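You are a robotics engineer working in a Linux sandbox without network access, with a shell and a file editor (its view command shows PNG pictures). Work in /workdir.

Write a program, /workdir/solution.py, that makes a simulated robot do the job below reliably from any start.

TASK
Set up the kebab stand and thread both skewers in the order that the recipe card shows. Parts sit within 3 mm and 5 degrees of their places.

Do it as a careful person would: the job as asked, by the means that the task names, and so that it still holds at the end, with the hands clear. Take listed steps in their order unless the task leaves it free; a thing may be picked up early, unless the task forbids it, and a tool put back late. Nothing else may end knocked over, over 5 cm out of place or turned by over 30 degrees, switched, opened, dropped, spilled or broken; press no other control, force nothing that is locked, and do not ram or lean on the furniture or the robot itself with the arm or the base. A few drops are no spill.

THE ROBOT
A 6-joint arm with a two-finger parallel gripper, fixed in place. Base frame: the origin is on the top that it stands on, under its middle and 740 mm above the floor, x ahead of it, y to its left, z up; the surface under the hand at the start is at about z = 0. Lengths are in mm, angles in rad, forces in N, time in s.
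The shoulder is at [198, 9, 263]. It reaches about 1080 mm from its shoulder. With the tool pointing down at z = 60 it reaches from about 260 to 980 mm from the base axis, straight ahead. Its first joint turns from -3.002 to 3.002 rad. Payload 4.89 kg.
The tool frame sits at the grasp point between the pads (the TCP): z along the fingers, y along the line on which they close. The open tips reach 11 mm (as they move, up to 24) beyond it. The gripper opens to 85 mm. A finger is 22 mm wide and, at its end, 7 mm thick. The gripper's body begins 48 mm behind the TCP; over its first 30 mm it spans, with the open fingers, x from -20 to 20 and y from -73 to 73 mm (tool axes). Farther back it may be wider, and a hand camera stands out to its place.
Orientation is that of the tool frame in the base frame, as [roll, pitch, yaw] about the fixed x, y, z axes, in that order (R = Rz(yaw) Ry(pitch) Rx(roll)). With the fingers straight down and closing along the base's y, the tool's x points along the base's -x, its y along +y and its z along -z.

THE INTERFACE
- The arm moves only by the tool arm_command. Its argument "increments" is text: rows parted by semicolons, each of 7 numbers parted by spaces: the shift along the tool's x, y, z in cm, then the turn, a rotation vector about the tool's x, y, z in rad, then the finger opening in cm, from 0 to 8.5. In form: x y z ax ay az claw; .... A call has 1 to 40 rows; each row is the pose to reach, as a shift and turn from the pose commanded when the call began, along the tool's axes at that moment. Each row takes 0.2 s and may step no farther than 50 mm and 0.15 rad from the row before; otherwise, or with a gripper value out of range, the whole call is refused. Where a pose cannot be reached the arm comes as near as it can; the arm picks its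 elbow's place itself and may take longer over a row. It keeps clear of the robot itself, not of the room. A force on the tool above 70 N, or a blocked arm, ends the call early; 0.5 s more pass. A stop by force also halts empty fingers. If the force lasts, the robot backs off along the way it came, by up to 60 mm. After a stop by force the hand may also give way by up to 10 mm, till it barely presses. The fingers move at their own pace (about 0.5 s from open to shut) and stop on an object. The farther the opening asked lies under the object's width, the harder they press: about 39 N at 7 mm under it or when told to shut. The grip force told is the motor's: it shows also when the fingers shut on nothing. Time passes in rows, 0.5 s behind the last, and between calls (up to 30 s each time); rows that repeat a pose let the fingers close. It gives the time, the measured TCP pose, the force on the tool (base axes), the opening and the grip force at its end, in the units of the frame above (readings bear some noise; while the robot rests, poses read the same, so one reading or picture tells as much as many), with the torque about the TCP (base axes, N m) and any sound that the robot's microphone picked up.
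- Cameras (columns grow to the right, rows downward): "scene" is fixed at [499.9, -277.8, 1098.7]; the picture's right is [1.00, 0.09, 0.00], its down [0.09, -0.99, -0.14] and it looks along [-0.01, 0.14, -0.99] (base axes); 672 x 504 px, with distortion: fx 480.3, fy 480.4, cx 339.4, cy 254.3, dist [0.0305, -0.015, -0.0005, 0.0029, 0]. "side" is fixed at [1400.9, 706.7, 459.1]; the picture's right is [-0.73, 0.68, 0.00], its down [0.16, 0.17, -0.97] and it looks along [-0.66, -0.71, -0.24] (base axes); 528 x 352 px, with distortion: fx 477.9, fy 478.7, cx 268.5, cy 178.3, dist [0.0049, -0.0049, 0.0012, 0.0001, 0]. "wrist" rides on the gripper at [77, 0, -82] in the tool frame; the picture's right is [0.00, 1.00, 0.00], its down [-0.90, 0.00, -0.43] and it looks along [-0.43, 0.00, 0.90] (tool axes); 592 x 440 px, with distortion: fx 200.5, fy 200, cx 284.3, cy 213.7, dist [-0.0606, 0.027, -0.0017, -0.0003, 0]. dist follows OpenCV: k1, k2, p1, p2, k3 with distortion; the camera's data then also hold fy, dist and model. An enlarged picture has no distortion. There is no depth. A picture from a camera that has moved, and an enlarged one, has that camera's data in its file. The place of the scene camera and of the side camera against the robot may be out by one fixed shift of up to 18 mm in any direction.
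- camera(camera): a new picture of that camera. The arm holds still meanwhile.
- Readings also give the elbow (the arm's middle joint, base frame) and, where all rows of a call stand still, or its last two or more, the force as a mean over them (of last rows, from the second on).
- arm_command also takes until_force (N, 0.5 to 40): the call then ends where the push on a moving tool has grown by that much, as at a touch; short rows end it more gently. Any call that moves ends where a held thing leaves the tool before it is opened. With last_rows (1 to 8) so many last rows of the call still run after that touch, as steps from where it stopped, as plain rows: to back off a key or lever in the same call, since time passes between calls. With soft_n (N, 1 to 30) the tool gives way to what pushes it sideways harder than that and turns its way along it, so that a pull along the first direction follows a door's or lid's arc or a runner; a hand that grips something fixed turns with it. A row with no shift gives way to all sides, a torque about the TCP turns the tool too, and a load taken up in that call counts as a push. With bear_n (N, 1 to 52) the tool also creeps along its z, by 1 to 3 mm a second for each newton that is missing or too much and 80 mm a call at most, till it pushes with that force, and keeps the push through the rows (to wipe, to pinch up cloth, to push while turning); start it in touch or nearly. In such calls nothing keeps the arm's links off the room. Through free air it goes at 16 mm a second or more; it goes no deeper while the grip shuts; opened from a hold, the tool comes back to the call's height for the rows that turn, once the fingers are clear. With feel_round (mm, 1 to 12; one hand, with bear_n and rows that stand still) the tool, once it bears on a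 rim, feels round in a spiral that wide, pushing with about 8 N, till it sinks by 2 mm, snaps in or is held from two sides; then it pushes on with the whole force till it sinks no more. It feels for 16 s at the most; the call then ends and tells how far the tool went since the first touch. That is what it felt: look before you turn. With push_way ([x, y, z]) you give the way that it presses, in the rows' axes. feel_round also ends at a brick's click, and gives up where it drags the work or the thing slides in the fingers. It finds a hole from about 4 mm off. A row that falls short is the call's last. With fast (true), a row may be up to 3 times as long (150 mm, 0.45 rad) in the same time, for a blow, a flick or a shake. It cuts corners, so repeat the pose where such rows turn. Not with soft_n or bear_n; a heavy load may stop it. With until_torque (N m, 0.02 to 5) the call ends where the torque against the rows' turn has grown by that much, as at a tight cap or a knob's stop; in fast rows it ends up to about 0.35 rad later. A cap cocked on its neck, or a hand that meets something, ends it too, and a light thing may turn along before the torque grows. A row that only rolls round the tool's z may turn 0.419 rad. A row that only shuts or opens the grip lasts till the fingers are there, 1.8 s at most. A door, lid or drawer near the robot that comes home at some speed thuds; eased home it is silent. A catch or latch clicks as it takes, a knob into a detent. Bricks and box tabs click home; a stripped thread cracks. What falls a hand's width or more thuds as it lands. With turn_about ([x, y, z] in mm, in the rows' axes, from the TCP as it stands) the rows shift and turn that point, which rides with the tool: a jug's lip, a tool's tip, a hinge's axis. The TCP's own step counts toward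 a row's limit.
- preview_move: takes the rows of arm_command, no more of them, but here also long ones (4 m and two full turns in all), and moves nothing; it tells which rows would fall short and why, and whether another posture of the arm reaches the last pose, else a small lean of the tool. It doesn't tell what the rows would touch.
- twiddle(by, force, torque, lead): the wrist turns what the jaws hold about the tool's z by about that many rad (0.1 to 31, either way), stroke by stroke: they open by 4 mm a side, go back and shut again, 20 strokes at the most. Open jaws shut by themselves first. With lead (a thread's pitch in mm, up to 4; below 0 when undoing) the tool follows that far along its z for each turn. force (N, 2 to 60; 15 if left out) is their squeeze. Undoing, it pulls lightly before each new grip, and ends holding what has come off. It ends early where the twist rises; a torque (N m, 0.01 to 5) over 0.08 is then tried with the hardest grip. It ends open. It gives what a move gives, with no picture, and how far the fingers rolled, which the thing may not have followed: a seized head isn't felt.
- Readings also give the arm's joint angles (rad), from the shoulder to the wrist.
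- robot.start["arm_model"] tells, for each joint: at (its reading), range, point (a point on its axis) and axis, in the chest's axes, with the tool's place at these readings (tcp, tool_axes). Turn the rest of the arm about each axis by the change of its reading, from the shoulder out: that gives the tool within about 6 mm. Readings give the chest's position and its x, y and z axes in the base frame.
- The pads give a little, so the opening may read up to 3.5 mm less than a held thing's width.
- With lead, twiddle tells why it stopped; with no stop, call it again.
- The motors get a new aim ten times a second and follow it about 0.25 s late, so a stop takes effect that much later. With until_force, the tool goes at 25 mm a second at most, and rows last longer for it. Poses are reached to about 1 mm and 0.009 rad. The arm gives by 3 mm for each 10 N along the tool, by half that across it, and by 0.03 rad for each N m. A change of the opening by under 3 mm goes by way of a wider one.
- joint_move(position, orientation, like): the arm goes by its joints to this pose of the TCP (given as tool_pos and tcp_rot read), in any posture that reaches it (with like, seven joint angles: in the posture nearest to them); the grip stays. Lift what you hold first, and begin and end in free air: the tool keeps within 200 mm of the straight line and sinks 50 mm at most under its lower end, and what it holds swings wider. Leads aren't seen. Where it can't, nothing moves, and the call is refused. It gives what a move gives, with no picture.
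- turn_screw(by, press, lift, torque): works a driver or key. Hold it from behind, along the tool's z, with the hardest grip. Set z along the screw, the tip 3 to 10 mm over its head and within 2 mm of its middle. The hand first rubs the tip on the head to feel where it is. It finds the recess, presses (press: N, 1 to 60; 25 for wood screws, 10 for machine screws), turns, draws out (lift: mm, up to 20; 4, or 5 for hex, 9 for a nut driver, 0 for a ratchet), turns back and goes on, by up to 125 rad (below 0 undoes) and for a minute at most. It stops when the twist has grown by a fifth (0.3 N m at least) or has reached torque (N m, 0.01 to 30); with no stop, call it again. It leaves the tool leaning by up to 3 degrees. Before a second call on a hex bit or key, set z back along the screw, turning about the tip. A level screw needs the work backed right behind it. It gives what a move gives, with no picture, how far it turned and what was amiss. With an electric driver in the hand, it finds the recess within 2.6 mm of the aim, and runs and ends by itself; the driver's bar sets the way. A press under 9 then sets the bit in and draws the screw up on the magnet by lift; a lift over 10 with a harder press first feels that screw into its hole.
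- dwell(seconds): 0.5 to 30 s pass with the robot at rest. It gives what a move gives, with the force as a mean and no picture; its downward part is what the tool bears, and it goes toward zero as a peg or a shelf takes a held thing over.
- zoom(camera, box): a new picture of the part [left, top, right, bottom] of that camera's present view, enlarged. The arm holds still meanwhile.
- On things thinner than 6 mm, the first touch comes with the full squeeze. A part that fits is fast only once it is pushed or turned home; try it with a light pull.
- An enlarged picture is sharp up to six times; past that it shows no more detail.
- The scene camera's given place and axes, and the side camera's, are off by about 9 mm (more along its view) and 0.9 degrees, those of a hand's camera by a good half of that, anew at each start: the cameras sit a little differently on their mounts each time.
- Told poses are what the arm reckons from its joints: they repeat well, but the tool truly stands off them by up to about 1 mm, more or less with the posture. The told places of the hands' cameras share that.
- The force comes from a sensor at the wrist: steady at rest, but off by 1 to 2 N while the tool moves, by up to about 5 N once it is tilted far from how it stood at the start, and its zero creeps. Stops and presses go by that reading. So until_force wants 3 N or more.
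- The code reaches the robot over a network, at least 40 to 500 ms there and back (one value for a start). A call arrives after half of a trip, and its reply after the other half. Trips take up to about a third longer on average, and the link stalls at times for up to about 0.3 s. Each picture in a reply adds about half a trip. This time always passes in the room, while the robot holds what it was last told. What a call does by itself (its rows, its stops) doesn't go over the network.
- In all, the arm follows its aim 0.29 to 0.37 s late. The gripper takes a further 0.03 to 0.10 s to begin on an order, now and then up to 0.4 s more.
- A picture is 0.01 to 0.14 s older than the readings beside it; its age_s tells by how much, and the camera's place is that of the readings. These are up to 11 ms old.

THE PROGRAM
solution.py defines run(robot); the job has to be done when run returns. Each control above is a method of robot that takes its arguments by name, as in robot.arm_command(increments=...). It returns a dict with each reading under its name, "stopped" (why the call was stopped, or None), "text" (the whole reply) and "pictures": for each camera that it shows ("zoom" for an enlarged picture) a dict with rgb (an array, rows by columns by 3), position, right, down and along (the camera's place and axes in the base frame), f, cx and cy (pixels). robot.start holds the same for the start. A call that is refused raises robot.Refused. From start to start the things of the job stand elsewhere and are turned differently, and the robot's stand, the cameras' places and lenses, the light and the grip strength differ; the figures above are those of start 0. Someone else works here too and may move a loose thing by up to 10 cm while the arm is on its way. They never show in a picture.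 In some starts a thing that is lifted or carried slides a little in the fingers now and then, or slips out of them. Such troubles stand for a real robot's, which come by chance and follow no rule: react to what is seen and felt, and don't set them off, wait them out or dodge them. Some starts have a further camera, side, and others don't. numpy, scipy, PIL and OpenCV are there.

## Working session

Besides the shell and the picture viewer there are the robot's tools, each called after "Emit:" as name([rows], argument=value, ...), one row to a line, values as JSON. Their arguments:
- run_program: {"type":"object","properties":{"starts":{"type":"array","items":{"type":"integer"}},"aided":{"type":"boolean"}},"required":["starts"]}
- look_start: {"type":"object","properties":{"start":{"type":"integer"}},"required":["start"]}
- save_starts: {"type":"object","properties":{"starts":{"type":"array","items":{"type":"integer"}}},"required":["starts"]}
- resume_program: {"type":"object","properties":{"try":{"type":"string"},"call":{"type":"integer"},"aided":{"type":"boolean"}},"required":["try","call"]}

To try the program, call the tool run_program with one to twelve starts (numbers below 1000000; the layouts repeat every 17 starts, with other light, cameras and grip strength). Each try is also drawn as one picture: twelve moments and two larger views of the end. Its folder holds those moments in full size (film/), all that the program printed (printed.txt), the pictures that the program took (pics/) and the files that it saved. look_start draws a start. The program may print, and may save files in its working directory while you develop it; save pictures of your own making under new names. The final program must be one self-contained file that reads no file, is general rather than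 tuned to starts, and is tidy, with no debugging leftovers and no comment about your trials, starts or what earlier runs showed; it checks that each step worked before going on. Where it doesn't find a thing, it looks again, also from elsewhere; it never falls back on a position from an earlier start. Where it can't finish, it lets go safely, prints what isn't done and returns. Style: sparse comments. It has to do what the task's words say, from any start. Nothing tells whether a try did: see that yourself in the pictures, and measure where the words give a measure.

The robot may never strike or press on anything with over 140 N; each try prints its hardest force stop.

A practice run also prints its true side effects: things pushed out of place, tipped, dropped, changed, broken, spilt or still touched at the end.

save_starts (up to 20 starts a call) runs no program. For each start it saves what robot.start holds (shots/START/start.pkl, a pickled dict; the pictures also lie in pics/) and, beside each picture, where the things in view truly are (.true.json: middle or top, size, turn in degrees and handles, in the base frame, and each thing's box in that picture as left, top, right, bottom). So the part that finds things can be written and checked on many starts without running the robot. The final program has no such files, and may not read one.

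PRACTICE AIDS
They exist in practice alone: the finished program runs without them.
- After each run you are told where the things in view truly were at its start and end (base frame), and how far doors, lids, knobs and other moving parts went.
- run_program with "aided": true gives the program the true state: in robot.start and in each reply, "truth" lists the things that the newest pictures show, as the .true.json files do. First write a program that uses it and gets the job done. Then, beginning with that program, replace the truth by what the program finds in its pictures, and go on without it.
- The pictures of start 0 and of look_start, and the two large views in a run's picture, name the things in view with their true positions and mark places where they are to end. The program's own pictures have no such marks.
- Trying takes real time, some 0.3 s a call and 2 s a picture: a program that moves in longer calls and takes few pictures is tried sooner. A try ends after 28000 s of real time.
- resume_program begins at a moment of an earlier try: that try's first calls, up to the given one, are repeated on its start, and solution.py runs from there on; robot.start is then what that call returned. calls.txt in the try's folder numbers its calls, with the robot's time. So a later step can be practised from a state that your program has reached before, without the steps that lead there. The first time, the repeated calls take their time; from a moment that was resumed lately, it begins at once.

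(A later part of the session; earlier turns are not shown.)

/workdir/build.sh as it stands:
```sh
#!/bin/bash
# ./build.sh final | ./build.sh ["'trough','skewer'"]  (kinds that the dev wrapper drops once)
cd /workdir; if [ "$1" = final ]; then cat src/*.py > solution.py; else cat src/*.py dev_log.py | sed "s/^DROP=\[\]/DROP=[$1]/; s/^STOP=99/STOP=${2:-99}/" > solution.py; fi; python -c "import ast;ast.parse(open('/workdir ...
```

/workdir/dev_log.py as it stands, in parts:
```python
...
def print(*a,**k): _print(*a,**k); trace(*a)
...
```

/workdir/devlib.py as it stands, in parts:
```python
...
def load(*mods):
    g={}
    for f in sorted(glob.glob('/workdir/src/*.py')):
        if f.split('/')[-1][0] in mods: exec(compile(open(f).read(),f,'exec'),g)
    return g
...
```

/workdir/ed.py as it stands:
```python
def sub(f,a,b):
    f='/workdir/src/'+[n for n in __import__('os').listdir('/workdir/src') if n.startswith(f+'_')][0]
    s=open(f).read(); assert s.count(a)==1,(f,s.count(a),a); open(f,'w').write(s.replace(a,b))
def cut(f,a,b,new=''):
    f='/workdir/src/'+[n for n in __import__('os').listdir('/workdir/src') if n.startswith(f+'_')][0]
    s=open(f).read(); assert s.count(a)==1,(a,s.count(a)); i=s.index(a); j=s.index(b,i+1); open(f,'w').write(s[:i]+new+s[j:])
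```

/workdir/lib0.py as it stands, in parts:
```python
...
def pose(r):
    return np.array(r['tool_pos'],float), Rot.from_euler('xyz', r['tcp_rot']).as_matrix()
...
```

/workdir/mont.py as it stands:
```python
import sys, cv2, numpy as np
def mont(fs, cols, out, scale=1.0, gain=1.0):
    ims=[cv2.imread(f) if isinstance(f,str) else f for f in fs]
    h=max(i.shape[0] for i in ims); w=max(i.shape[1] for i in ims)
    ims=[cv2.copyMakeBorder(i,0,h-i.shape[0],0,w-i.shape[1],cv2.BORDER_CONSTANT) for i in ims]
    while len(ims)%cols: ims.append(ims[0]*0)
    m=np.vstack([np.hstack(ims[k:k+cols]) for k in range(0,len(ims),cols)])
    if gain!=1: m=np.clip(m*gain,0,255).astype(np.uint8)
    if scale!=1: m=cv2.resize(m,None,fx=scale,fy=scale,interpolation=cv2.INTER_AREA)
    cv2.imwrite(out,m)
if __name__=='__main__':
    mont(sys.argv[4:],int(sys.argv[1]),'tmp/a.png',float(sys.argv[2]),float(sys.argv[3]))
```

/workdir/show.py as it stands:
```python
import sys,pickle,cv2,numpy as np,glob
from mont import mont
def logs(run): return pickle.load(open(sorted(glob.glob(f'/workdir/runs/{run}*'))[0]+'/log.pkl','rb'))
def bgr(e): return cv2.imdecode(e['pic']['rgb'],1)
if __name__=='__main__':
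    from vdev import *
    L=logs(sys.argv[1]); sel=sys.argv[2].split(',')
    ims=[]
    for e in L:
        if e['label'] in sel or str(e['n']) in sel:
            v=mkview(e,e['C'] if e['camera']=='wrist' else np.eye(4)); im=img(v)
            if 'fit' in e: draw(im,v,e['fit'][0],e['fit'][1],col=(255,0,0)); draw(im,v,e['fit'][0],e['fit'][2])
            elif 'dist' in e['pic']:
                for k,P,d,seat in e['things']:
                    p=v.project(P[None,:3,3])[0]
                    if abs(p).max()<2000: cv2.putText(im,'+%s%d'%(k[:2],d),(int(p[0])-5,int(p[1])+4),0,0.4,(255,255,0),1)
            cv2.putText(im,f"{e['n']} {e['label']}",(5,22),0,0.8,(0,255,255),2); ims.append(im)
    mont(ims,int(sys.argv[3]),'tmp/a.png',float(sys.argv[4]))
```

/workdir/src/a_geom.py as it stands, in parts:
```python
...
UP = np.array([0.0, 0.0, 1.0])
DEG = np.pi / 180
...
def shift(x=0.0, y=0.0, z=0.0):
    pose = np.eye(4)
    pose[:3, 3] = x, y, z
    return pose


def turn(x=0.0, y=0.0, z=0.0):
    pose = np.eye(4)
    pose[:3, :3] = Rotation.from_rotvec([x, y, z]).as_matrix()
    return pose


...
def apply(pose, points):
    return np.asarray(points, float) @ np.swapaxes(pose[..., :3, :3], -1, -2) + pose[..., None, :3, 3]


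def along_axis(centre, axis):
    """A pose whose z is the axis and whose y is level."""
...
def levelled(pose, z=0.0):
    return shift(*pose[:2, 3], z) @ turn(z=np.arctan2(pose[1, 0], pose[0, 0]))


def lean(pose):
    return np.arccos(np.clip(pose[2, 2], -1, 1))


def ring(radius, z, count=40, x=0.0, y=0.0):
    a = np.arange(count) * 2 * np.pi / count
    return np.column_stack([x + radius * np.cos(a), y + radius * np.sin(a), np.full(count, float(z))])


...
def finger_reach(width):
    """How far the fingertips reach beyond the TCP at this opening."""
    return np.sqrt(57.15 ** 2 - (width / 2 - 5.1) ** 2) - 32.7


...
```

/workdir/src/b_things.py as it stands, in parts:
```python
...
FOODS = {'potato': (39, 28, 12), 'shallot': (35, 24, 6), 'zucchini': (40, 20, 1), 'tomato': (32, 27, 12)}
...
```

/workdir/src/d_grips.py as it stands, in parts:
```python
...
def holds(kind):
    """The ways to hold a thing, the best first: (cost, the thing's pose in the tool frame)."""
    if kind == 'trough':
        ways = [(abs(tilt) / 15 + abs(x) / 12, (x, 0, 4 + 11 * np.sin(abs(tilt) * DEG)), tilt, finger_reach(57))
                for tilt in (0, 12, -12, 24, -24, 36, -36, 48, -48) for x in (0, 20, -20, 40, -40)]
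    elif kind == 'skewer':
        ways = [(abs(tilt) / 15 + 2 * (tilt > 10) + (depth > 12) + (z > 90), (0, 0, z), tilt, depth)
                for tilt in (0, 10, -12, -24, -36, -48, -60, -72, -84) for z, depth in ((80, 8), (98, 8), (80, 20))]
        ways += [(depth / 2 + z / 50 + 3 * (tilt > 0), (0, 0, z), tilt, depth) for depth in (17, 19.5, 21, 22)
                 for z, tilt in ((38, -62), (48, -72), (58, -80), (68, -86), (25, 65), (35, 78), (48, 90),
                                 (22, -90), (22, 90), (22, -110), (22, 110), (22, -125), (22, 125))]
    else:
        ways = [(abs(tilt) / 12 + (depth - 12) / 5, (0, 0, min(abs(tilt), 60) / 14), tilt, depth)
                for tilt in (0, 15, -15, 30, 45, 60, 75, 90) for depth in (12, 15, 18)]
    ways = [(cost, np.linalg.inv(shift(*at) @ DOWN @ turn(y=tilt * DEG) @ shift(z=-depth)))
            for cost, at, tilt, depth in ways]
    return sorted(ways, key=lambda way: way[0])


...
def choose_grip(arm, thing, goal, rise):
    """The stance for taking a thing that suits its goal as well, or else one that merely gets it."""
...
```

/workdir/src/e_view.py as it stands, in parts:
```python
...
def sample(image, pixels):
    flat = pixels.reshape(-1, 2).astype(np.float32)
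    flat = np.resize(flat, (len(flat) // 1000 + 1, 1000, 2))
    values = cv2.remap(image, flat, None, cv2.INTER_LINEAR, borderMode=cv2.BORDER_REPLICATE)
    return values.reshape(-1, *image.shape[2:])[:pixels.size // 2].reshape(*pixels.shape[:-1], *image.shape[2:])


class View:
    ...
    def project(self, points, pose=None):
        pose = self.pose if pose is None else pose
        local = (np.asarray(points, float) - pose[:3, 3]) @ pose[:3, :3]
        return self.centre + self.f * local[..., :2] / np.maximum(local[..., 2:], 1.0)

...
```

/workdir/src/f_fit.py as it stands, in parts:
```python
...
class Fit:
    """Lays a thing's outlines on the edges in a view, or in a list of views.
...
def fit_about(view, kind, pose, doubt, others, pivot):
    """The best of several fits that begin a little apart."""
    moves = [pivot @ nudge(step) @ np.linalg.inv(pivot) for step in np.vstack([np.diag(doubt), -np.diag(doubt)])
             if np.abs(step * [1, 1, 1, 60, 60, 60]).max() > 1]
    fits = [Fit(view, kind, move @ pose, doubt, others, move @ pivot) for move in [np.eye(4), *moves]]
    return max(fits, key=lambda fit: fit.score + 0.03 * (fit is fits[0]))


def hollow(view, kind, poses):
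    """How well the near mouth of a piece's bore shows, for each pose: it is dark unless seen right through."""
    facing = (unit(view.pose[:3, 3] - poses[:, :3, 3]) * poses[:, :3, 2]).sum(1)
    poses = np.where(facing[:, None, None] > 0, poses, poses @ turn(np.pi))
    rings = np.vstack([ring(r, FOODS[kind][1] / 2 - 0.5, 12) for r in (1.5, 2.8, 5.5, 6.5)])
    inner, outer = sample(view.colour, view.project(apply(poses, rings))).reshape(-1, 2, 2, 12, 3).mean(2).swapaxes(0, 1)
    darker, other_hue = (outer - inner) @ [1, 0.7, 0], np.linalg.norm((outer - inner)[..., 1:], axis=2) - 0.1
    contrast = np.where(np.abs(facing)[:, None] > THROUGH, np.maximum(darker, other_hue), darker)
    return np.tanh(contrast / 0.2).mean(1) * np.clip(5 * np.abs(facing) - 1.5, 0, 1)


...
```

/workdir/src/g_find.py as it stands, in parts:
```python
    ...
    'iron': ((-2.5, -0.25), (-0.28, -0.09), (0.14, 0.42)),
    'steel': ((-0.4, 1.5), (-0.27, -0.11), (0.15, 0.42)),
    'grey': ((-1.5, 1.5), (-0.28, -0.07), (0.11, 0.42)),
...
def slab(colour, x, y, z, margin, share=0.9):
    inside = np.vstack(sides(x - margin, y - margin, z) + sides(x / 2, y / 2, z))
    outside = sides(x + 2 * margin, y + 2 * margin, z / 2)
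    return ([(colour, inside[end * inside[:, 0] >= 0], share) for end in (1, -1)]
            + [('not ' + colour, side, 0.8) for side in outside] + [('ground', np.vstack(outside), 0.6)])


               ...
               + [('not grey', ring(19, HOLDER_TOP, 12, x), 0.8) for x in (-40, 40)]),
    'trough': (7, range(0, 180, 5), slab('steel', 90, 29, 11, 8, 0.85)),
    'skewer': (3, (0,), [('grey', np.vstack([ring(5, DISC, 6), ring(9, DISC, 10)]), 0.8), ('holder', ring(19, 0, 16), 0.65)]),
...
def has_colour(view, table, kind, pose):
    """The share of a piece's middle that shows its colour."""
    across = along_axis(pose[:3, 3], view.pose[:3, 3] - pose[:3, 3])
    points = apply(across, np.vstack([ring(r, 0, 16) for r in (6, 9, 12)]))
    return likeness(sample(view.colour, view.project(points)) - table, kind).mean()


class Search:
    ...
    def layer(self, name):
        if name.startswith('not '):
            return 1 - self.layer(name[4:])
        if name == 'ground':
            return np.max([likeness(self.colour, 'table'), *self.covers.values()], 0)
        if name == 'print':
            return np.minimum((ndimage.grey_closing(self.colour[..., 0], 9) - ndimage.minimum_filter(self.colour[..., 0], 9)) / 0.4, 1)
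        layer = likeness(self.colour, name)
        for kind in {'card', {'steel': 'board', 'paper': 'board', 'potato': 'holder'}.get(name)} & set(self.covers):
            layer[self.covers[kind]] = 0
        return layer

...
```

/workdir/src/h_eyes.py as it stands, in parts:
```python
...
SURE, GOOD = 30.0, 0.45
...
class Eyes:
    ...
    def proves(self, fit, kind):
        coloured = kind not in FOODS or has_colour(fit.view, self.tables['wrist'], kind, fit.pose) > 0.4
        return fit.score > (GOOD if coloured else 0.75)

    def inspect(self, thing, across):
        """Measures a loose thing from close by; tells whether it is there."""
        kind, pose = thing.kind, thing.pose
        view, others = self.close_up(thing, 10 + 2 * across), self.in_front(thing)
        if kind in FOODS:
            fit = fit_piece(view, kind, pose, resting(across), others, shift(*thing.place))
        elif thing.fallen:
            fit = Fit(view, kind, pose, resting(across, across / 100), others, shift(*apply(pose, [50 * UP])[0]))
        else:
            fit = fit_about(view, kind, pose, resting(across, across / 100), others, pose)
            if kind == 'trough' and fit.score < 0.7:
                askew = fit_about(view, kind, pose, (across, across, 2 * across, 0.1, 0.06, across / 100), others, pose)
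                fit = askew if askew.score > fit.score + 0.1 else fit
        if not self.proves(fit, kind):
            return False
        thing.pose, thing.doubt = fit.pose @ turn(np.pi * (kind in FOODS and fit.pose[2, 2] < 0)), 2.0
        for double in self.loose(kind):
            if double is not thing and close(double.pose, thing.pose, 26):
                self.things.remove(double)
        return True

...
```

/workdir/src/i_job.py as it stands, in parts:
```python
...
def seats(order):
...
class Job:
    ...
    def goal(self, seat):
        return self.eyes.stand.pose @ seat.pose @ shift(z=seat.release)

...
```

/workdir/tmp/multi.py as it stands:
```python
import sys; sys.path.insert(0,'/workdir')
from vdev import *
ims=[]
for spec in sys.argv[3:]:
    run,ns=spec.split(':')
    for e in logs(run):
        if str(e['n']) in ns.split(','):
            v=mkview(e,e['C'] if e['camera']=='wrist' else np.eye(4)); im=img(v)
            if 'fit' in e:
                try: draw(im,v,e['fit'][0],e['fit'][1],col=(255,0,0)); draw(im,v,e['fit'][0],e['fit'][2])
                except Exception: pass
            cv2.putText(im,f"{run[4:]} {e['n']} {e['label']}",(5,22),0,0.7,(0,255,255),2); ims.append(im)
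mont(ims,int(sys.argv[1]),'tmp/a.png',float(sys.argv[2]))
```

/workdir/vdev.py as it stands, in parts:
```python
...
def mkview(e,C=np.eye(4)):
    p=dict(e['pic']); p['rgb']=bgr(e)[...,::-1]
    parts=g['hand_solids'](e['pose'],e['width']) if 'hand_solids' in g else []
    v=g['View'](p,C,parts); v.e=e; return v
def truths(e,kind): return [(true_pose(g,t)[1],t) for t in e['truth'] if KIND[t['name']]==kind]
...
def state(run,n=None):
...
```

Emit:
run_program(starts=[16,18,19,23,24,29], aided=true)

```text
start 16: the program ran to its end; ended at 289 s after 161 calls; force stops 0; side effects: none; picture: runs/030_start16/film.png
truly, at the start (base frame, mm): iron kebab stand middle [492.0, -189.0, 18.0], turned -73.0 degrees; drip trough middle [320.0, -190.0, 9.0], turned -119.0 degrees; steel skewer middle [194.0, -181.0, 77.0], turned 152.0 degrees; baby potato middle [641.0, -149.0, 24.0], turned 33.0 degrees; shallot chunk middle [834.0, -167.0, 12.0], turned 174.0 degrees; zucchini round middle [829.0, -257.0, 10.0], turned -68.0 degrees; cherry tomato middle [539.0, -359.0, 14.0], turned -52.0 degrees; steel skewer middle [156.0, -251.0, 77.0], turned 152.0 degrees; baby potato middle [751.0, -297.0, 24.0], turned -61.0 degrees; shallot chunk middle [744.0, -461.0, 12.0], turned 163.0 degrees; zucchini round middle [739.0, -547.0, 10.0], turned -44.0 degrees; cherry tomato middle [870.0, -316.0, 14.0], turned 176.0 degrees
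truly, at the end (base frame, mm): iron kebab stand middle [492.0, -189.0, 18.0], turned -73.0 degrees; drip trough middle [392.0, -203.0, 15.0], turned -94.0 degrees; steel skewer middle [478.0, -141.0, 87.0], turned 18.0 degrees; baby potato middle [506.0, -235.0, 53.0], turned 42.0 degrees; shallot chunk middle [477.0, -141.0, 79.0], turned 147.0 degrees; zucchini round middle [829.0, -257.0, 10.0], turned -68.0 degrees; cherry tomato middle [539.0, -359.0, 14.0], turned -52.0 degrees; steel skewer middle [506.0, -236.0, 87.0], turned 68.0 degrees; baby potato middle [477.0, -141.0, 53.0], turned -65.0 degrees; shallot chunk middle [506.0, -237.0, 79.0], turned 145.0 degrees; zucchini round middle [739.0, -547.0, 10.0], turned -44.0 degrees; cherry tomato middle [870.0, -316.0, 14.0], turned 176.0 degrees; white prep board middle [699.0, -261.0, 5.0], turned -178.0 degrees; skewer holder middle [175.0, -216.0, 13.0], turned 152.0 degrees; kebab recipe card middle [458.0, -548.0, 133.0], turned -178.0 degrees
   dev drop trough row 5 of 11 at [ 388.3 -202.1  136.1]
trough: it slipped from the fingers
 #48 sits trough ok 0.46/280 moved [-2.9  0.5  0.5] lean 3 err [-97.5 -13.7  -5.7] tilt 6 
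   dev drop potato row 8 of 9 at [ 506.  -236.1  210.1]
potato: it slipped from the fingers
   dev drop shallot row 11 of 11 at [ 506.  -237.6  193.7]
shallot: it slipped from the fingers
dev stop
Not done: zucchini, zucchini, tomato, tomato
real 366 calls 161

start 18: the program ran to its end; ended at 509 s after 258 calls; force stops 0; side effects: none; picture: runs/030_start18/film.png
truly, at the start (base frame, mm): iron kebab stand middle [338.0, -308.0, 18.0], turned -91.0 degrees; drip trough middle [218.0, -257.0, 9.0], turned -106.0 degrees; steel skewer middle [98.0, -374.0, 77.0], turned -168.0 degrees; baby potato middle [727.0, -106.0, 14.0], turned 36.0 degrees; shallot chunk middle [762.0, -412.0, 12.0], turned 123.0 degrees; zucchini round middle [687.0, -417.0, 20.0], turned -16.0 degrees; cherry tomato middle [438.0, -397.0, 14.0], turned 170.0 degrees; steel skewer middle [115.0, -452.0, 77.0], turned -168.0 degrees; baby potato middle [611.0, -411.0, 24.0], turned 16.0 degrees; shallot chunk middle [637.0, -266.0, 22.0], turned 125.0 degrees; zucchini round middle [460.0, -169.0, 10.0], turned 6.0 degrees; cherry tomato middle [539.0, -236.0, 24.0], turned 88.0 degrees; white prep board middle [611.0, -288.0, 5.0], turned -177.0 degrees; kebab recipe card middle [414.0, -577.0, 133.0], turned -180.0 degrees
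truly, at the end (base frame, mm): iron kebab stand middle [338.0, -308.0, 18.0], turned -91.0 degrees; drip trough middle [338.0, -308.0, 21.0], turned -91.0 degrees; steel skewer middle [339.0, -258.0, 87.0], turned 121.0 degrees; baby potato middle [339.0, -358.0, 53.0], turned -8.0 degrees; shallot chunk middle [340.0, -258.0, 79.0], turned 53.0 degrees; zucchini round middle [687.0, -417.0, 20.0], turned -16.0 degrees; cherry tomato middle [433.0, -394.0, 14.0], turned 170.0 degrees; steel skewer middle [338.0, -358.0, 87.0], turned -127.0 degrees; baby potato middle [340.0, -258.0, 53.0], turned -16.0 degrees; shallot chunk middle [338.0, -359.0, 79.0], turned 45.0 degrees; zucchini round middle [460.0, -169.0, 10.0], turned 6.0 degrees; cherry tomato middle [539.0, -236.0, 24.0], turned 88.0 degrees; kebab recipe card middle [414.0, -577.0, 133.0], turned -180.0 degrees; white prep board middle [611.0, -288.0, 5.0], turned -177.0 degrees; skewer holder middle [107.0, -413.0, 13.0], turned -168.0 degrees
 #29 inspect trough FAIL 0.15/232 moved [-3.   2.1 -0.2] lean 0 err [ 7.9 60.9  0.2] tilt 0 
trough: it is not between the fingers
   preview: would fall short: row 1, 2, 3, 4, 5, 6, 7 (row 1: the arm would meet the robot's body; short by 6.0 mm and 0.0 rad; no c
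trough: the arm would meet itself
   preview: would fall short: row 2, 3, 4, 5, 6, 7 (row 2: the arm would meet the robot's body; short by 8.0 mm and 0.0 rad; another
trough: the arm would meet itself
   dev drop trough row 8 of 8 at [ 337.4 -360.5   74.4]
trough: it slipped from the fingers
   dev drop potato row 5 of 10 at [ 445.9 -404.3  168.5]
potato: it slipped from the fingers
 #144 sits potato FAIL 0.24/84 moved [ 1.1 -2.6  0.7] lean 1 err [ 196.3 -103.6  -39.6] tilt 0 
potato: no room to take it
potato: no room to take it
potato: no room to take it
   dev drop shallot row 7 of 10 at [ 389.8 -360.5  185.1]
shallot: it slipped from the fingers
 #219 sits shallot FAIL 0.10/132 moved [ 0.4 -0.5 -0.1] lean 1 err [160.7 -12.8 -66.7] tilt 0 
dev stop
Not done: zucchini, zucchini, tomato, tomato
real 651 calls 258

start 19: the program ran to its end; ended at 178 s after 94 calls; force stops 0; side effects: none; picture: runs/030_start19/film.png
truly, at the start (base frame, mm): iron kebab stand middle [473.0, -275.0, 18.0], turned 1.0 degrees; drip trough middle [244.0, -347.0, 9.0], turned 105.0 degrees; steel skewer middle [180.0, -118.0, 77.0], turned -154.0 degrees; baby potato middle [583.0, -381.0, 14.0], turned 89.0 degrees; shallot chunk middle [647.0, -387.0, 22.0], turned -27.0 degrees; zucchini round middle [737.0, -462.0, 10.0], turned -157.0 degrees; cherry tomato middle [867.0, -257.0, 14.0], turned 13.0 degrees; steel skewer middle [215.0, -190.0, 77.0], turned -154.0 degrees; baby potato middle [388.0, -398.0, 14.0], turned -120.0 degrees; shallot chunk middle [574.0, -142.0, 12.0], turned -140.0 degrees; zucchini round middle [315.0, -131.0, 10.0], turned 26.0 degrees; cherry tomato middle [408.0, -126.0, 14.0], turned 178.0 degrees; kebab recipe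 card middle [475.0, -566.0, 133.0], turned 177.0 degrees; skewer holder middle [198.0, -154.0, 13.0], turned -154.0 degrees
truly, at the end (base frame, mm): iron kebab stand middle [473.0, -275.0, 18.0], turned 1.0 degrees; drip trough middle [473.0, -281.0, 38.0], turned -179.0 degrees; steel skewer middle [180.0, -118.0, 77.0], turned -154.0 degrees; baby potato middle [583.0, -381.0, 14.0], turned 89.0 degrees; shallot chunk middle [647.0, -387.0, 22.0], turned -27.0 degrees; zucchini round middle [737.0, -462.0, 10.0], turned -157.0 degrees; cherry tomato middle [867.0, -257.0, 14.0], turned 13.0 degrees; steel skewer middle [215.0, -190.0, 77.0], turned -154.0 degrees; baby potato middle [388.0, -398.0, 14.0], turned -120.0 degrees; shallot chunk middle [574.0, -142.0, 12.0], turned -140.0 degrees; zucchini round middle [315.0, -131.0, 10.0], turned 26.0 degrees; cherry tomato middle [408.0, -126.0, 14.0], turned 178.0 degrees; kebab recipe card middle [475.0, -566.0, 133.0], turned 177.0 degrees; white prep board middle [720.0, -290.0, 5.0], turned -180.0 degrees; skewer holder middle [198.0, -154.0, 13.0], turned -154.0 degrees
   dev drop trough row 14 of 15 at [ 473.8 -276.8   94.6]
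trough: it slipped from the fingers
 #56 sits trough FAIL 0.36/280 moved [-1.2  0.1  2.6] lean 1 err [ 0.2 -6.4 15.1] tilt 39 
 #61 inspect trough ok 0.62/280 moved [ 2.7  8.2 28.6] lean 37 err [-1.7 -0.2  2.6] tilt 39 
trough: no room to take it
 #64 inspect trough ok 0.65/280 moved [-1.2 -2.3  0. ] lean 37 err [-0.4 -0.   0.9] tilt 39 
trough: no room to take it
 #67 inspect trough ok 0.61/280 moved [11.5 11.6 27.7] lean 36 err [-1.8 -0.   3.4] tilt 39 
trough: no room to take it
 #70 inspect trough ok 0.60/280 moved [ 0.  -0.2  0.1] lean 36 err [-1.8  0.1  3.3] tilt 39 
trough: no room to take it
 #73 inspect trough ok 0.58/280 moved [13.   8.2 11.9] lean 6 err [-3.3 -1.4 17.7] tilt 39 
trough: no room to take it
 #79 inspect trough ok 0.54/280 moved [-2.9  2.2 10.4] lean 13 err [-0.2 -2.9  7. ] tilt 39 
trough: it is not between the fingers
 #87 inspect trough ok 0.76/263 moved [-0.3 -0.9  1.2] lean 39 err [-0.6  0.4 -0.8] tilt 39 
trough: no room to take it
 #90 inspect trough ok 0.68/280 moved [ 0.4  0.4 -0.3] lean 39 err [-1.  -0.  -0.5] tilt 39 
trough: no room to take it
 #93 inspect trough ok 0.69/280 moved [-0.  -0.  -0.2] lean 39 err [-0.9 -0.  -0.3] tilt 39 
trough: no room to take it
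gave up on the trough
Not done: trough, skewer, skewer, potato, potato, shallot, shallot, zucchini, zucchini, tomato, tomato
real 240 calls 94

start 23: the program ran to its end; ended at 477 s after 232 calls; force stops 0; side effects: none; picture: runs/030_start23/film.png
truly, at the start (base frame, mm): iron kebab stand middle [434.0, -168.0, 18.0], turned -30.0 degrees; drip trough middle [262.0, -349.0, 9.0], turned -93.0 degrees; steel skewer middle [175.0, -170.0, 77.0], turned 173.0 degrees; baby potato middle [806.0, -361.0, 14.0], turned -91.0 degrees; shallot chunk middle [680.0, 0.0, 12.0], turned 69.0 degrees; zucchini round middle [530.0, -388.0, 10.0], turned -163.0 degrees; cherry tomato middle [647.0, -543.0, 14.0], turned -172.0 degrees; steel skewer middle [165.0, -249.0, 77.0], turned 173.0 degrees; baby potato middle [648.0, -193.0, 24.0], turned 113.0 degrees; shallot chunk middle [674.0, -276.0, 22.0], turned 152.0 degrees; zucchini round middle [831.0, -213.0, 10.0], turned -127.0 degrees; cherry tomato middle [809.0, -420.0, 14.0], turned 125.0 degrees; kebab recipe card middle [360.0, -570.0, 133.0], turned -180.0 degrees; white prep board middle [670.0, -290.0, 5.0], turned -180.0 degrees; skewer holder middle [170.0, -209.0, 13.0], turned 173.0 degrees
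truly, at the end (base frame, mm): iron kebab stand middle [451.0, -110.0, 18.0], turned -29.0 degrees; drip trough middle [451.0, -110.0, 21.0], turned -29.0 degrees; steel skewer middle [407.0, -87.0, 87.0], turned 25.0 degrees; baby potato middle [407.0, -87.0, 53.0], turned -169.0 degrees; shallot chunk middle [495.0, -134.0, 79.0], turned 29.0 degrees; zucchini round middle [530.0, -388.0, 10.0], turned -163.0 degrees; cherry tomato middle [647.0, -543.0, 14.0], turned -172.0 degrees; steel skewer middle [495.0, -134.0, 87.0], turned 35.0 degrees; baby potato middle [494.0, -134.0, 53.0], turned 101.0 degrees; shallot chunk middle [407.0, -87.0, 79.0], turned 9.0 degrees; zucchini round middle [831.0, -213.0, 10.0], turned -127.0 degrees; cherry tomato middle [809.0, -420.0, 14.0], turned 125.0 degrees; skewer holder middle [170.0, -209.0, 13.0], turned 173.0 degrees; white prep board middle [670.0, -290.0, 5.0], turned 180.0 degrees
   dev drop trough row 3 of 13 at [ 303.3 -322.1  129.3]
trough: it slipped from the fingers
   dev drop potato row 1 of 9 at [ 650.1 -193.4  122.5]
potato: it slipped from the fingers
   dev drop shallot row 7 of 8 at [ 505.3 -141.2  194.5]
shallot: it slipped from the fingers
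 #193 sits shallot FAIL 0.15/132 moved [-1.2 -0.2 -0.6] lean 1 err [  73.5 -168.9  -62.6] tilt 108 
 #213 inspect shallot ok 0.92/132 moved [-2.7 -1.   5.4] lean 71 err [-0.3 -1.  -1.4] tilt 108 
 #216 inspect shallot ok 0.90/132 moved [ 0.1 -0.2 -0. ] lean 71 err [-0.4 -0.8 -1.3] tilt 108 
 #219 inspect shallot ok 0.92/132 moved [-0.  -0.8 -0.1] lean 71 err [-0.4  0.  -1.2] tilt 108 
 #222 inspect_load shallot ok 0.90/119 moved [-0.1  1.4 -0.5] lean 72 err [-0.5 -1.6 -0.4] tilt 108 grip 33.6 10.6N
dev stop
Not done: zucchini, zucchini, tomato, tomato
real 558 calls 232

start 24: the program ran to its end; ended at 308 s after 156 calls; force stops 0; side effects: none; picture: runs/030_start24/film.png
truly, at the start (base frame, mm): iron kebab stand middle [499.0, -240.0, 18.0], turned 24.0 degrees; drip trough middle [301.0, -229.0, 9.0], turned -81.0 degrees; steel skewer middle [175.0, -123.0, 77.0], turned -180.0 degrees; baby potato middle [671.0, -54.0, 14.0], turned -119.0 degrees; shallot chunk middle [803.0, -185.0, 22.0], turned -9.0 degrees; zucchini round middle [444.0, -375.0, 10.0], turned 144.0 degrees; cherry tomato middle [876.0, -446.0, 14.0], turned 35.0 degrees; steel skewer middle [175.0, -203.0, 77.0], turned -180.0 degrees; baby potato middle [347.0, -382.0, 14.0], turned 80.0 degrees; shallot chunk middle [549.0, -31.0, 12.0], turned 111.0 degrees; zucchini round middle [672.0, -374.0, 20.0], turned 56.0 degrees; cherry tomato middle [543.0, -389.0, 14.0], turned -172.0 degrees; white prep board middle [720.0, -290.0, 5.0], turned -180.0 degrees; kebab recipe card middle [530.0, -555.0, 133.0], turned -179.0 degrees; skewer holder middle [175.0, -163.0, 13.0], turned -180.0 degrees
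truly, at the end (base frame, mm): iron kebab stand middle [498.0, -239.0, 18.0], turned 24.0 degrees; drip trough middle [377.0, -101.0, 9.0], turned 46.0 degrees; steel skewer middle [175.0, -123.0, 77.0], turned -180.0 degrees; baby potato middle [671.0, -54.0, 14.0], turned -119.0 degrees; shallot chunk middle [803.0, -185.0, 22.0], turned -9.0 degrees; zucchini round middle [444.0, -375.0, 10.0], turned 144.0 degrees; cherry tomato middle [876.0, -446.0, 14.0], turned 35.0 degrees; steel skewer middle [175.0, -203.0, 77.0], turned -180.0 degrees; baby potato middle [347.0, -382.0, 14.0], turned 80.0 degrees; shallot chunk middle [549.0, -31.0, 12.0], turned 111.0 degrees; zucchini round middle [672.0, -374.0, 20.0], turned 56.0 degrees; cherry tomato middle [543.0, -389.0, 14.0], turned -172.0 degrees; skewer holder middle [175.0, -163.0, 13.0], turned -180.0 degrees
.6 -2.6 17.4] tilt 41 
 #55 inspect trough ok 0.50/280 moved [-0.8  0.3  0.7] lean 4 err [-1.7 -2.9 16.7] tilt 41 
 #58 inspect trough ok 0.49/235 moved [-0.4  2.6  4.6] lean 4 err [-1.3 -5.4 12.1] tilt 41 
trough: it is not between the fingers
 #64 inspect trough ok 0.54/280 moved [-0.3 -3.2 -8.6] lean 1 err [-1.3 -1.7 20.7] tilt 41 
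 #67 inspect trough ok 0.52/217 moved [-3.   1.9  8.4] lean 2 err [ 1.6 -3.4 12.3] tilt 41 
trough: it is not between the fingers
 #72 inspect trough ok 0.46/280 moved [ 0.  -1.4 -1.7] lean 2 err [ 1.6 -2.  14. ] tilt 41 
 #75 inspect trough FAIL 0.43/280 moved [-2.8  2.3  3.8] lean 6 err [ 4.2 -3.7 10.2] tilt 41 
trough: it is not between the fingers
 #84 inspect trough ok 0.45/230 moved [ 1.1  0.9 -0.3] lean 2 err [-1.2 -3.5 13.6] tilt 41 
trough: the fingers did not get it
 #91 inspect trough FAIL 0.41/280 moved [-2.4  1.2  2.1] lean 2 err [ 0.2 -3.8 11.5] tilt 41 
trough: it is not where it was
 #96 inspect trough ok 0.59/280 moved [ 1.3  2.2 16.4] lean 1 err [ 2.3 -1.2 13.1] tilt 41 
 #99 inspect trough FAIL 0.43/280 moved [0.6 1.7 1.5] lean 1 err [ 1.7 -2.9 11.6] tilt 41 
trough: it is not where it was
 #104 inspect trough ok 0.56/280 moved [-10.9  -1.7  15.3] lean 9 err [ 3.1 -1.3 14.3] tilt 41 
 #107 inspect trough ok 0.48/280 moved [1.9 1.  6.4] lean 6 err [ 1.3 -2.8  7.8] tilt 41 
 #110 inspect trough FAIL 0.32/280 moved [-0.4  3.2  1.1] lean 6 err [ 1.7 -6.   6.7] tilt 41 
trough: it is not between the fingers
 #118 inspect trough ok 0.54/218 moved [-0.4  0.5  0.7] lean 6 err [ 1.7 -2.5  8. ] tilt 41 
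   #121 stop: stopped in row 3: the held thing left the tool; the commanded pose is  48.4 0.0 [0.4, -0.6, 1.0]
trough: it slipped from the fingers
 #132 sits trough FAIL 0.21/280 moved [ 0.6 -0.1 -1.8] lean 1 err [ 2.4 -7.5 19.4] tilt 43 
 #137 inspect trough ok 0.57/280 moved [-0.   7.3 18.7] lean 13 err [ 4.1 -1.3 11. ] tilt 43 
 #140 inspect trough ok 0.53/280 moved [2.2 1.1 1.6] lean 12 err [ 1.9 -2.4  9.3] tilt 43 
 #143 inspect trough ok 0.49/220 moved [-0.9  1.  -0.1] lean 12 err [ 3.4 -4.8  9.1] tilt 43 
 #147 inspect_load trough ok 0.46/225 moved [-1.   0.4 -4.5] lean 12 err [ 2.6 -1.9 14. ] tilt 42 grip 58.8 25.8N
 #149 inspect_load trough FAIL 0.44/222 moved [-1.  -0.7 -0.3] lean 0 err [ 1.5  0.8 14.5] tilt 30 grip 58.8 25.6N
trough: it does not show in the fingers
gave up on the trough
Not done: trough, skewer, skewer, potato, potato, shallot, shallot, zucchini, zucchini, tomato, tomato
real 336 calls 156

start 29: the program ran to its end; ended at 501 s after 242 calls; force stops 0; side effects: none; picture: runs/030_start29/film.png
truly, at the start (base frame, mm): iron kebab stand middle [495.0, -131.0, 18.0], turned -163.0 degrees; drip trough middle [307.0, -292.0, 9.0], turned -89.0 degrees; steel skewer middle [169.0, -211.0, 77.0], turned -163.0 degrees; baby potato middle [887.0, -257.0, 14.0], turned 80.0 degrees; shallot chunk middle [760.0, -383.0, 22.0], turned -142.0 degrees; zucchini round middle [757.0, -487.0, 10.0], turned -57.0 degrees; cherry tomato middle [558.0, -261.0, 14.0], turned -127.0 degrees; steel skewer middle [192.0, -287.0, 77.0], turned -163.0 degrees; baby potato middle [493.0, -356.0, 14.0], turned -141.0 degrees; shallot chunk middle [446.0, -261.0, 12.0], turned -89.0 degrees; zucchini round middle [586.0, -333.0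, 10.0], turned -94.0 degrees; cherry tomato middle [425.0, -322.0, 14.0], turned -28.0 degrees; skewer holder middle [181.0, -249.0, 13.0], turned -163.0 degrees
truly, at the end (base frame, mm): iron kebab stand middle [495.0, -131.0, 18.0], turned -163.0 degrees; drip trough middle [496.0, -131.0, 21.0], turned 18.0 degrees; steel skewer middle [543.0, -116.0, 87.0], turned 65.0 degrees; baby potato middle [448.0, -145.0, 53.0], turned 15.0 degrees; shallot chunk middle [543.0, -117.0, 79.0], turned -130.0 degrees; zucchini round middle [757.0, -487.0, 10.0], turned -57.0 degrees; cherry tomato middle [570.0, -265.0, 14.0], turned -118.0 degrees; steel skewer middle [448.0, -146.0, 87.0], turned -118.0 degrees; baby potato middle [543.0, -117.0, 53.0], turned 154.0 degrees; shallot chunk middle [447.0, -146.0, 79.0], turned -68.0 degrees; zucchini round middle [586.0, -333.0, 10.0], turned -94.0 degrees; cherry tomato middle [425.0, -322.0, 14.0], turned -28.0 degrees; white prep board middle [720.0, -290.0, 5.0], turned 180.0 degrees
   dev drop trough row 9 of 19 at [ 407.3 -233.7  131.9]
trough: it slipped from the fingers
 #47 sits trough FAIL 0.39/280 moved [ 0.2 -2.7 -1. ] lean 0 err [ -93.3 -101.7    5.8] tilt 11 
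 #50 inspect trough ok 0.71/280 moved [ 2.4 12.5 18.4] lean 10 err [-0.1 -0.5 -1.8] tilt 11 
 #57 inspect_load trough ok 0.76/217 moved [-0.3  0.5 -0.2] lean 11 err [ 1. -1. -1.] tilt 11 grip 58.1 38.7N
   dev drop potato row 9 of 10 at [ 452.  -157.7  193.4]
potato: it slipped from the fingers
 #130 sits potato FAIL 0.19/84 moved [-0.9  1.  -0.6] lean 0 err [  90.4 -120.1  -34.3] tilt 90 
 #133 inspect potato ok 0.55/82 moved [0. 1. 4.] lean 54 err [-1. -1. -0.] tilt 90 
 #136 inspect potato FAIL 0.41/72 moved [-0.1 -0.1 -0. ] lean 54 err [-0.9 -0.9  0. ] tilt 90 
potato: it is not where it was
 #158 inspect potato ok 0.54/84 moved [-1.   1.7  5.8] lean 86 err [ 0.7 -1.4 -1.8] tilt 90 
 #161 inspect potato ok 0.62/84 moved [-0.5  0.2  0.1] lean 86 err [ 1.2 -1.6 -2. ] tilt 90 
 #164 inspect potato ok 0.68/84 moved [ 0.3 -0.  -0.8] lean 86 err [ 0.9 -1.5 -1.2] tilt 90 
 #167 inspect_load potato ok 0.71/72 moved [ 1.  -0.7 -1.4] lean 87 err [ 0.3 -1.1  0.7] tilt 90 grip 37.6 15.5N
 #170 inspect_stand stand FAIL 0.00/0 moved [0. 0. 0.] lean 0 err [-0.4 -0.9  0. ] tilt 0 
 #176 inspect_stand stand FAIL 0.00/0 moved [0. 0. 0.] lean 0 err [-0.1 -1.2  0. ] tilt 0 
   dev drop shallot row 4 of 8 at [ 446.3 -250.9  210.5]
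shallot: it slipped from the fingers
 #207 sits shallot FAIL 0.15/132 moved [-0.5 -0.1 -0.5] lean 1 err [   1.2 -104.8  -66.6] tilt 0 
dev stop
Not done: zucchini, zucchini, tomato, tomato
real 618 calls 242
```

```bash
cd /workdir; python tmp/multi.py 3 0.62 030_start16:48 030_start19:56,61,87 030_start24:55,96; grep -h "sits trough" runs/0[12]*/trace.txt runs/030*/trace.txt | awk '{print $4,$5}' | sort | uniq -c | tr '\n' ';'
```

```text
      1 FAIL 0.21/280;      1 FAIL 0.36/280;      1 FAIL 0.38/280;      1 FAIL 0.39/280;      1 ok 0.46/280;      1 ok 0.54/249;      1 ok 0.75/280;      1 ok 0.76/238;      2 ok 0.76/280;      4 ok 0.77/280;      2 ok 0.78/280;      1 ok 0.79/280;      7 ok 0.80/280;      6 ok 0.81/280;      6 ok 0.82/280;      7 ok 0.83/280;      3 ok 0.84/280;      2 ok 0.85/280;      7 ok 0.86/280;      2 ok 0.87/280;      1 ok 0.88/280;
```

View /workdir/tmp/a.png

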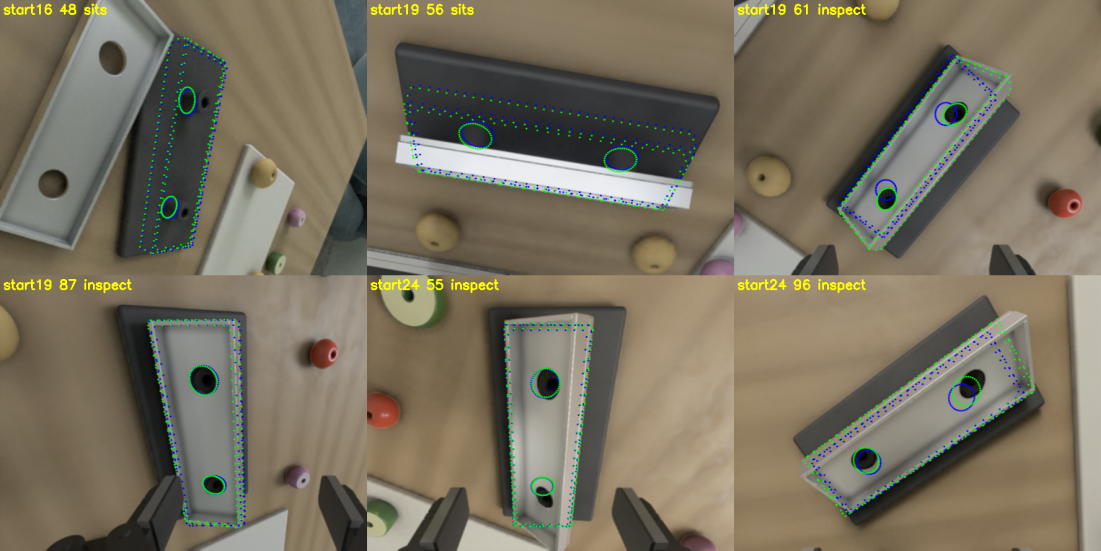

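```bash
cd /workdir; grep -h -E "inspect(_load)? trough ok" runs/01[6-9]*/trace.txt runs/02*/trace.txt | awk '{print $2, substr($5,1,3)}' | sort | uniq -c | tr '\n' ';'; echo; grep -l "sits trough ok 0.54" runs/*/trace.txt; grep -n "steel" src/*.py
python - <<'E'
from ed import *
sub('g',"    'steel': ((-0.4","    'trough': ((-0.4")
sub('g',"slab('steel',","slab('trough',")
sub('g',"{'steel': 'board',","{'trough': 'board',")
sub('g','"""The share of a piece\'s middle that shows its colour."""','"""The share of a thing\'s middle that shows its colour."""')
sub('f','''def hollow(view''','''def fit_askew(view, pose, across, others):
    """The best fit of a trough that rests on something with one side or one end."""
    middle = apply(pose, [8.5 * UP])[0]
    sight = (view.pose[:3, 3] - middle) / (view.pose[2, 3] - middle[2])
    pivots = [shift(*middle + sight * (height - middle[2]) - pose[:3, 3] * [1, 1, 0]) @ levelled(pose) @ turn(roll * DEG)
              for roll in range(-45, 46, 15) for height in (15, 27, 39)]
    fits = [Fit(view, 'trough', pivot @ shift(z=-8.5), (across, across, 6, 0.12, 0.07, across / 100), others, pivot)
            for pivot in pivots]
    return max(fits, key=lambda fit: fit.score)


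def hollow(view''')
sub('h',"askew = fit_about(view, kind, pose, (across, across, 2 * across, 0.1, 0.06, across / 100), others, pose)","askew = fit_askew(view, pose, max(across, 4), others)")
sub('h',"""        coloured = kind not in FOODS or has_colour(fit.view, self.tables['wrist'], kind, fit.pose) > 0.4
        return fit.score > (GOOD if coloured else 0.75)""","""        coloured = kind == 'skewer' or has_colour(fit.view, self.tables['wrist'], kind, fit.pose) > 0.4
        return fit.score > (0.75 if not coloured else 0.6 if kind == 'trough' else GOOD)""")
sub('d',"""        ways = [(abs(tilt) / 15 + abs(x) / 12, (x, 0, 4 + 11 * np.sin(abs(tilt) * DEG)), tilt, finger_reach(57))
                for tilt in (0, 12, -12, 24, -24, 36, -36, 48, -48) for x in (0, 20, -20, 40, -40)]""","""        ways = [(abs(tilt) / 15 + abs(x) / 12, (x, 0, 4 + 11 * np.sin(abs(tilt) * DEG)), tilt, finger_reach(57))
                for tilt in (0, 12, -12, 24, -24, 36, -36, 48, -48) for x in (0, 20, -20, 40, -40)]
        ways += [(2 * z, (0, 0, z), 0, finger_reach(57)) for z in (7, 10)]""")
E
cat > tmp/t40.py <<'E'
import sys; sys.path.insert(0,'/workdir')
from vdev import *
for run in ('030_start19','030_start24','030_start29','030_start16'):
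    for e in logs(run):
        if e['label'] in('inspect','sits') and e.get('fit') and e['fit'][0]=='trough' and e['n']>44:
            v=mkview(e,e['C']); P,t=truths(e,'trough')[0]; p0=e['fit'][1]; t0=time.time()
            f=fit_askew(v,p0,6,())
            c=np.array(t['centre'])-apply(f.pose,[8.5*UP])[0]
            print(run,e['n'],e['label'],'old %.2f'%e['fit'][3],'new %.2f lean %.0f true %s'%(f.score,lean(f.pose)/DEG,t['tilt']),c,'col %.2f %.2f'%(has_colour(v,e['tables']['wrist'],'trough',e['fit'][2]),has_colour(v,e['tables']['wrist'],'trough',f.pose)),'%.1fs'%(time.time()-t0))
E
python tmp/t40.py
```

```text
     11 inspect 0.7;     94 inspect 0.8;      7 inspect 0.9;      1 inspect_load 0.6;     58 inspect_load 0.7;     50 inspect_load 0.8;
runs/019_start45/trace.txt
src/g_find.py:9:    'steel': ((-0.4, 1.5), (-0.27, -0.11), (0.15, 0.42)),
src/g_find.py:50:    'trough': (7, range(0, 180, 5), slab('steel', 90, 29, 11, 8, 0.85)),
src/g_find.py:106:        for kind in {'card', {'steel': 'board', 'paper': 'board', 'potato': 'holder'}.get(name)} & set(self.covers):
030_start19 56 sits old 0.36 new 0.81 lean 44 true 39 [-0.67 -1.01  2.38] col 0.09 0.56 0.9s
030_start19 61 inspect old 0.62 new 0.72 lean 38 true 39 [-0.61 -0.16 -0.33] col 1.00 1.00 0.9s
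030_start19 64 inspect old 0.65 new 0.69 lean 38 true 39 [-0.65 -0.05 -0.62] col 1.00 1.00 0.7s
030_start19 67 inspect old 0.61 new 0.69 lean 38 true 39 [-0.53 -0.13 -0.35] col 1.00 1.00 0.8s
030_start19 70 inspect old 0.60 new 0.69 lean 38 true 39 [-0.66  0.14 -0.53] col 1.00 1.00 0.8s
030_start19 73 inspect old 0.58 new 0.69 lean 38 true 39 [-0.56  0.01 -0.5 ] col 1.00 1.00 0.8s
030_start19 76 inspect old 0.58 new 0.70 lean 38 true 39 [-0.76 -0.09 -0.38] col 1.00 1.00 0.8s
030_start19 79 inspect old 0.54 new 0.73 lean 39 true 39 [-0.71 -0.12 -0.63] col 1.00 1.00 0.8s
030_start19 82 inspect old 0.72 new 0.75 lean 39 true 39 [-0.89  0.08 -0.92] col 1.00 1.00 0.6s
030_start19 87 inspect old 0.76 new 0.76 lean 39 true 39 [-0.64  0.36 -0.8 ] col 1.00 1.00 0.7s
030_start19 90 inspect old 0.68 new 0.69 lean 38 true 39 [-0.62  0.   -0.17] col 1.00 1.00 0.8s
030_start19 93 inspect old 0.69 new 0.70 lean 38 true 39 [-0.58  0.02 -0.22] col 1.00 1.00 0.8s
030_start24 49 sits old 0.38 new 0.63 lean 43 true 41 [ 0.81 -3.64 21.31] col 0.02 0.00 0.7s
030_start24 52 inspect old 0.61 new 0.69 lean 39 true 41 [-0.03 -0.41 -0.51] col 1.00 1.00 0.8s
030_start24 55 inspect old 0.50 new 0.65 lean 41 true 41 [-0.6  -0.4  -1.84] col 1.00 1.00 0.8s
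030_start24 58 inspect old 0.49 new 0.67 lean 40 true 41 [-0.52 -0.4  -1.  ] col 1.00 1.00 0.7s
030_start24 64 inspect old 0.54 new 0.68 lean 40 true 41 [-0.75 -0.36 -0.81] col 1.00 1.00 0.8s
030_start24 67 inspect old 0.52 new 0.69 lean 40 true 41 [-0.24 -0.34 -0.76] col 0.95 1.00 0.6s
030_start24 72 inspect old 0.46 new 0.68 lean 40 true 41 [-0.55 -0.55 -0.86] col 1.00 1.00 0.8s
030_start24 75 inspect old 0.43 new 0.53 lean 40 true 41 [3.2  1.1  0.03] col 1.00 1.00 0.9s
030_start24 81 inspect old 0.56 new 0.65 lean 40 true 41 [-0.66 -0.36 -0.77] col 1.00 1.00 0.8s
030_start24 84 inspect old 0.45 new 0.68 lean 40 true 41 [-0.76 -0.47 -1.06] col 1.00 1.00 0.6s
030_start24 91 inspect old 0.41 new 0.68 lean 42 true 41 [-0.74 -0.38 -1.6 ] col 1.00 1.00 0.8s
030_start24 96 inspect old 0.59 new 0.70 lean 40 true 41 [-0.9  -0.4  -0.03] col 1.00 1.00 0.7s
030_start24 99 inspect old 0.43 new 0.67 lean 41 true 41 [-0.47 -0.14 -1.17] col 1.00 1.00 0.8s
030_start24 104 inspect old 0.56 new 0.68 lean 40 true 41 [-0.95 -0.51  0.04] col 1.00 1.00 0.9s
030_start24 107 inspect old 0.48 new 0.68 lean 42 true 41 [-0.64 -0.15 -1.47] col 1.00 1.00 0.8s
030_start24 110 inspect old 0.32 new 0.65 lean 41 true 41 [-0.74 -0.31 -0.15] col 0.32 0.17 0.8s
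030_start24 115 inspect old 0.58 new 0.67 lean 40 true 41 [-0.96 -0.45 -0.35] col 1.00 1.00 0.8s
030_start24 118 inspect old 0.54 new 0.70 lean 40 true 41 [-1.13 -0.14 -0.97] col 1.00 1.00 0.6s
030_start24 132 sits old 0.21 new 0.63 lean 53 true 43 [  8.18 -11.74  -5.6 ] col 0.00 0.27 0.8s
030_start24 137 inspect old 0.57 new 0.66 lean 41 true 43 [-0.18 -0.16 -0.53] col 1.00 1.00 0.9s
030_start24 140 inspect old 0.53 new 0.66 lean 42 true 43 [-0.92 -0.14 -1.02] col 1.00 1.00 0.8s
030_start24 143 inspect old 0.49 new 0.71 lean 42 true 43 [-0.63 -0.07 -1.41] col 1.00 1.00 0.6s
030_start29 47 sits old 0.39 new 0.45 lean 36 true 11 [-91.26 -98.22 -11.02] col 0.00 0.00 0.9s
030_start29 50 inspect old 0.71 new 0.72 lean 10 true 11 [-0.08 -0.53 -1.78] col 1.00 1.00 0.9s
030_start29 53 inspect old 0.73 new 0.74 lean 11 true 11 [ 0.13 -0.65 -1.55] col 1.00 1.00 0.7s
030_start29 65 sits old 0.77 new 0.77 lean 1 true 0 [ 0.38 -1.27 -2.37] col 1.00 1.00 0.8s
030_start16 48 sits old 0.46 new 0.66 lean 39 true 6 [-114.16  -14.86  -11.93] col 0.00 0.00 0.9s
```

```bash
cd /workdir; python - <<'E'
from ed import *
sub('h',"askew.score > fit.score + 0.1","askew.score > fit.score + 0.03")
E
cat > tmp/t41.py <<'E'
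import sys,os; sys.path.insert(0,'/workdir')
from vdev import *
R=[]
for d in sorted(glob.glob('runs/01[6-9]*')+glob.glob('runs/02*')):
    run=os.path.basename(d)
    try: L=pickle.load(open(d+'/log.pkl','rb'))
    except Exception: continue
    for e in L:
        if e['label'] in('inspect','sits') and e.get('fit') and e['fit'][0]=='trough' and e['fit'][3]>0.5:
            v=mkview(e,e['C']); c=has_colour(v,e['tables']['wrist'],'trough',e['fit'][2]); R.append(c)
            if c<0.7:
                pts=apply(along_axis(e['fit'][2][:3,3],v.pose[:3,3]-e['fit'][2][:3,3]),ring(9,0,16))
                print(run,e['n'],e['label'],'%.2f col %.2f'%(e['fit'][3],c),sample(v.colour,v.project(pts)).mean(0)-e['tables']['wrist'])
print(len(R))
job,e=state('030_start19',87); arm=job.arm
tr=[t for t in arm.things if t.kind=='trough'][0]; tr.pose=e['fit'][2]; seat=seats(FOODS)[0]; t0=time.time()
s=choose_grip(arm,tr,job.goal(seat),seat.rise); print(s, time.time()-t0)
E
python tmp/t41.py
```

```text
185
Stance(cost=np.float64(39.55914130461349), pose=array([[  -1.  ,   -0.  ,   -0.02,  473.91],
       [  -0.01,    0.78,    0.63, -292.65],
       [   0.01,    0.63,   -0.78,   52.74],
       [   0.  ,    0.  ,    0.  ,    1.  ]]), opening=82.0) 1.5475740432739258
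```

```bash
cd /workdir; ./build.sh "'trough'" 1
```

```text
1710 solution.py
```

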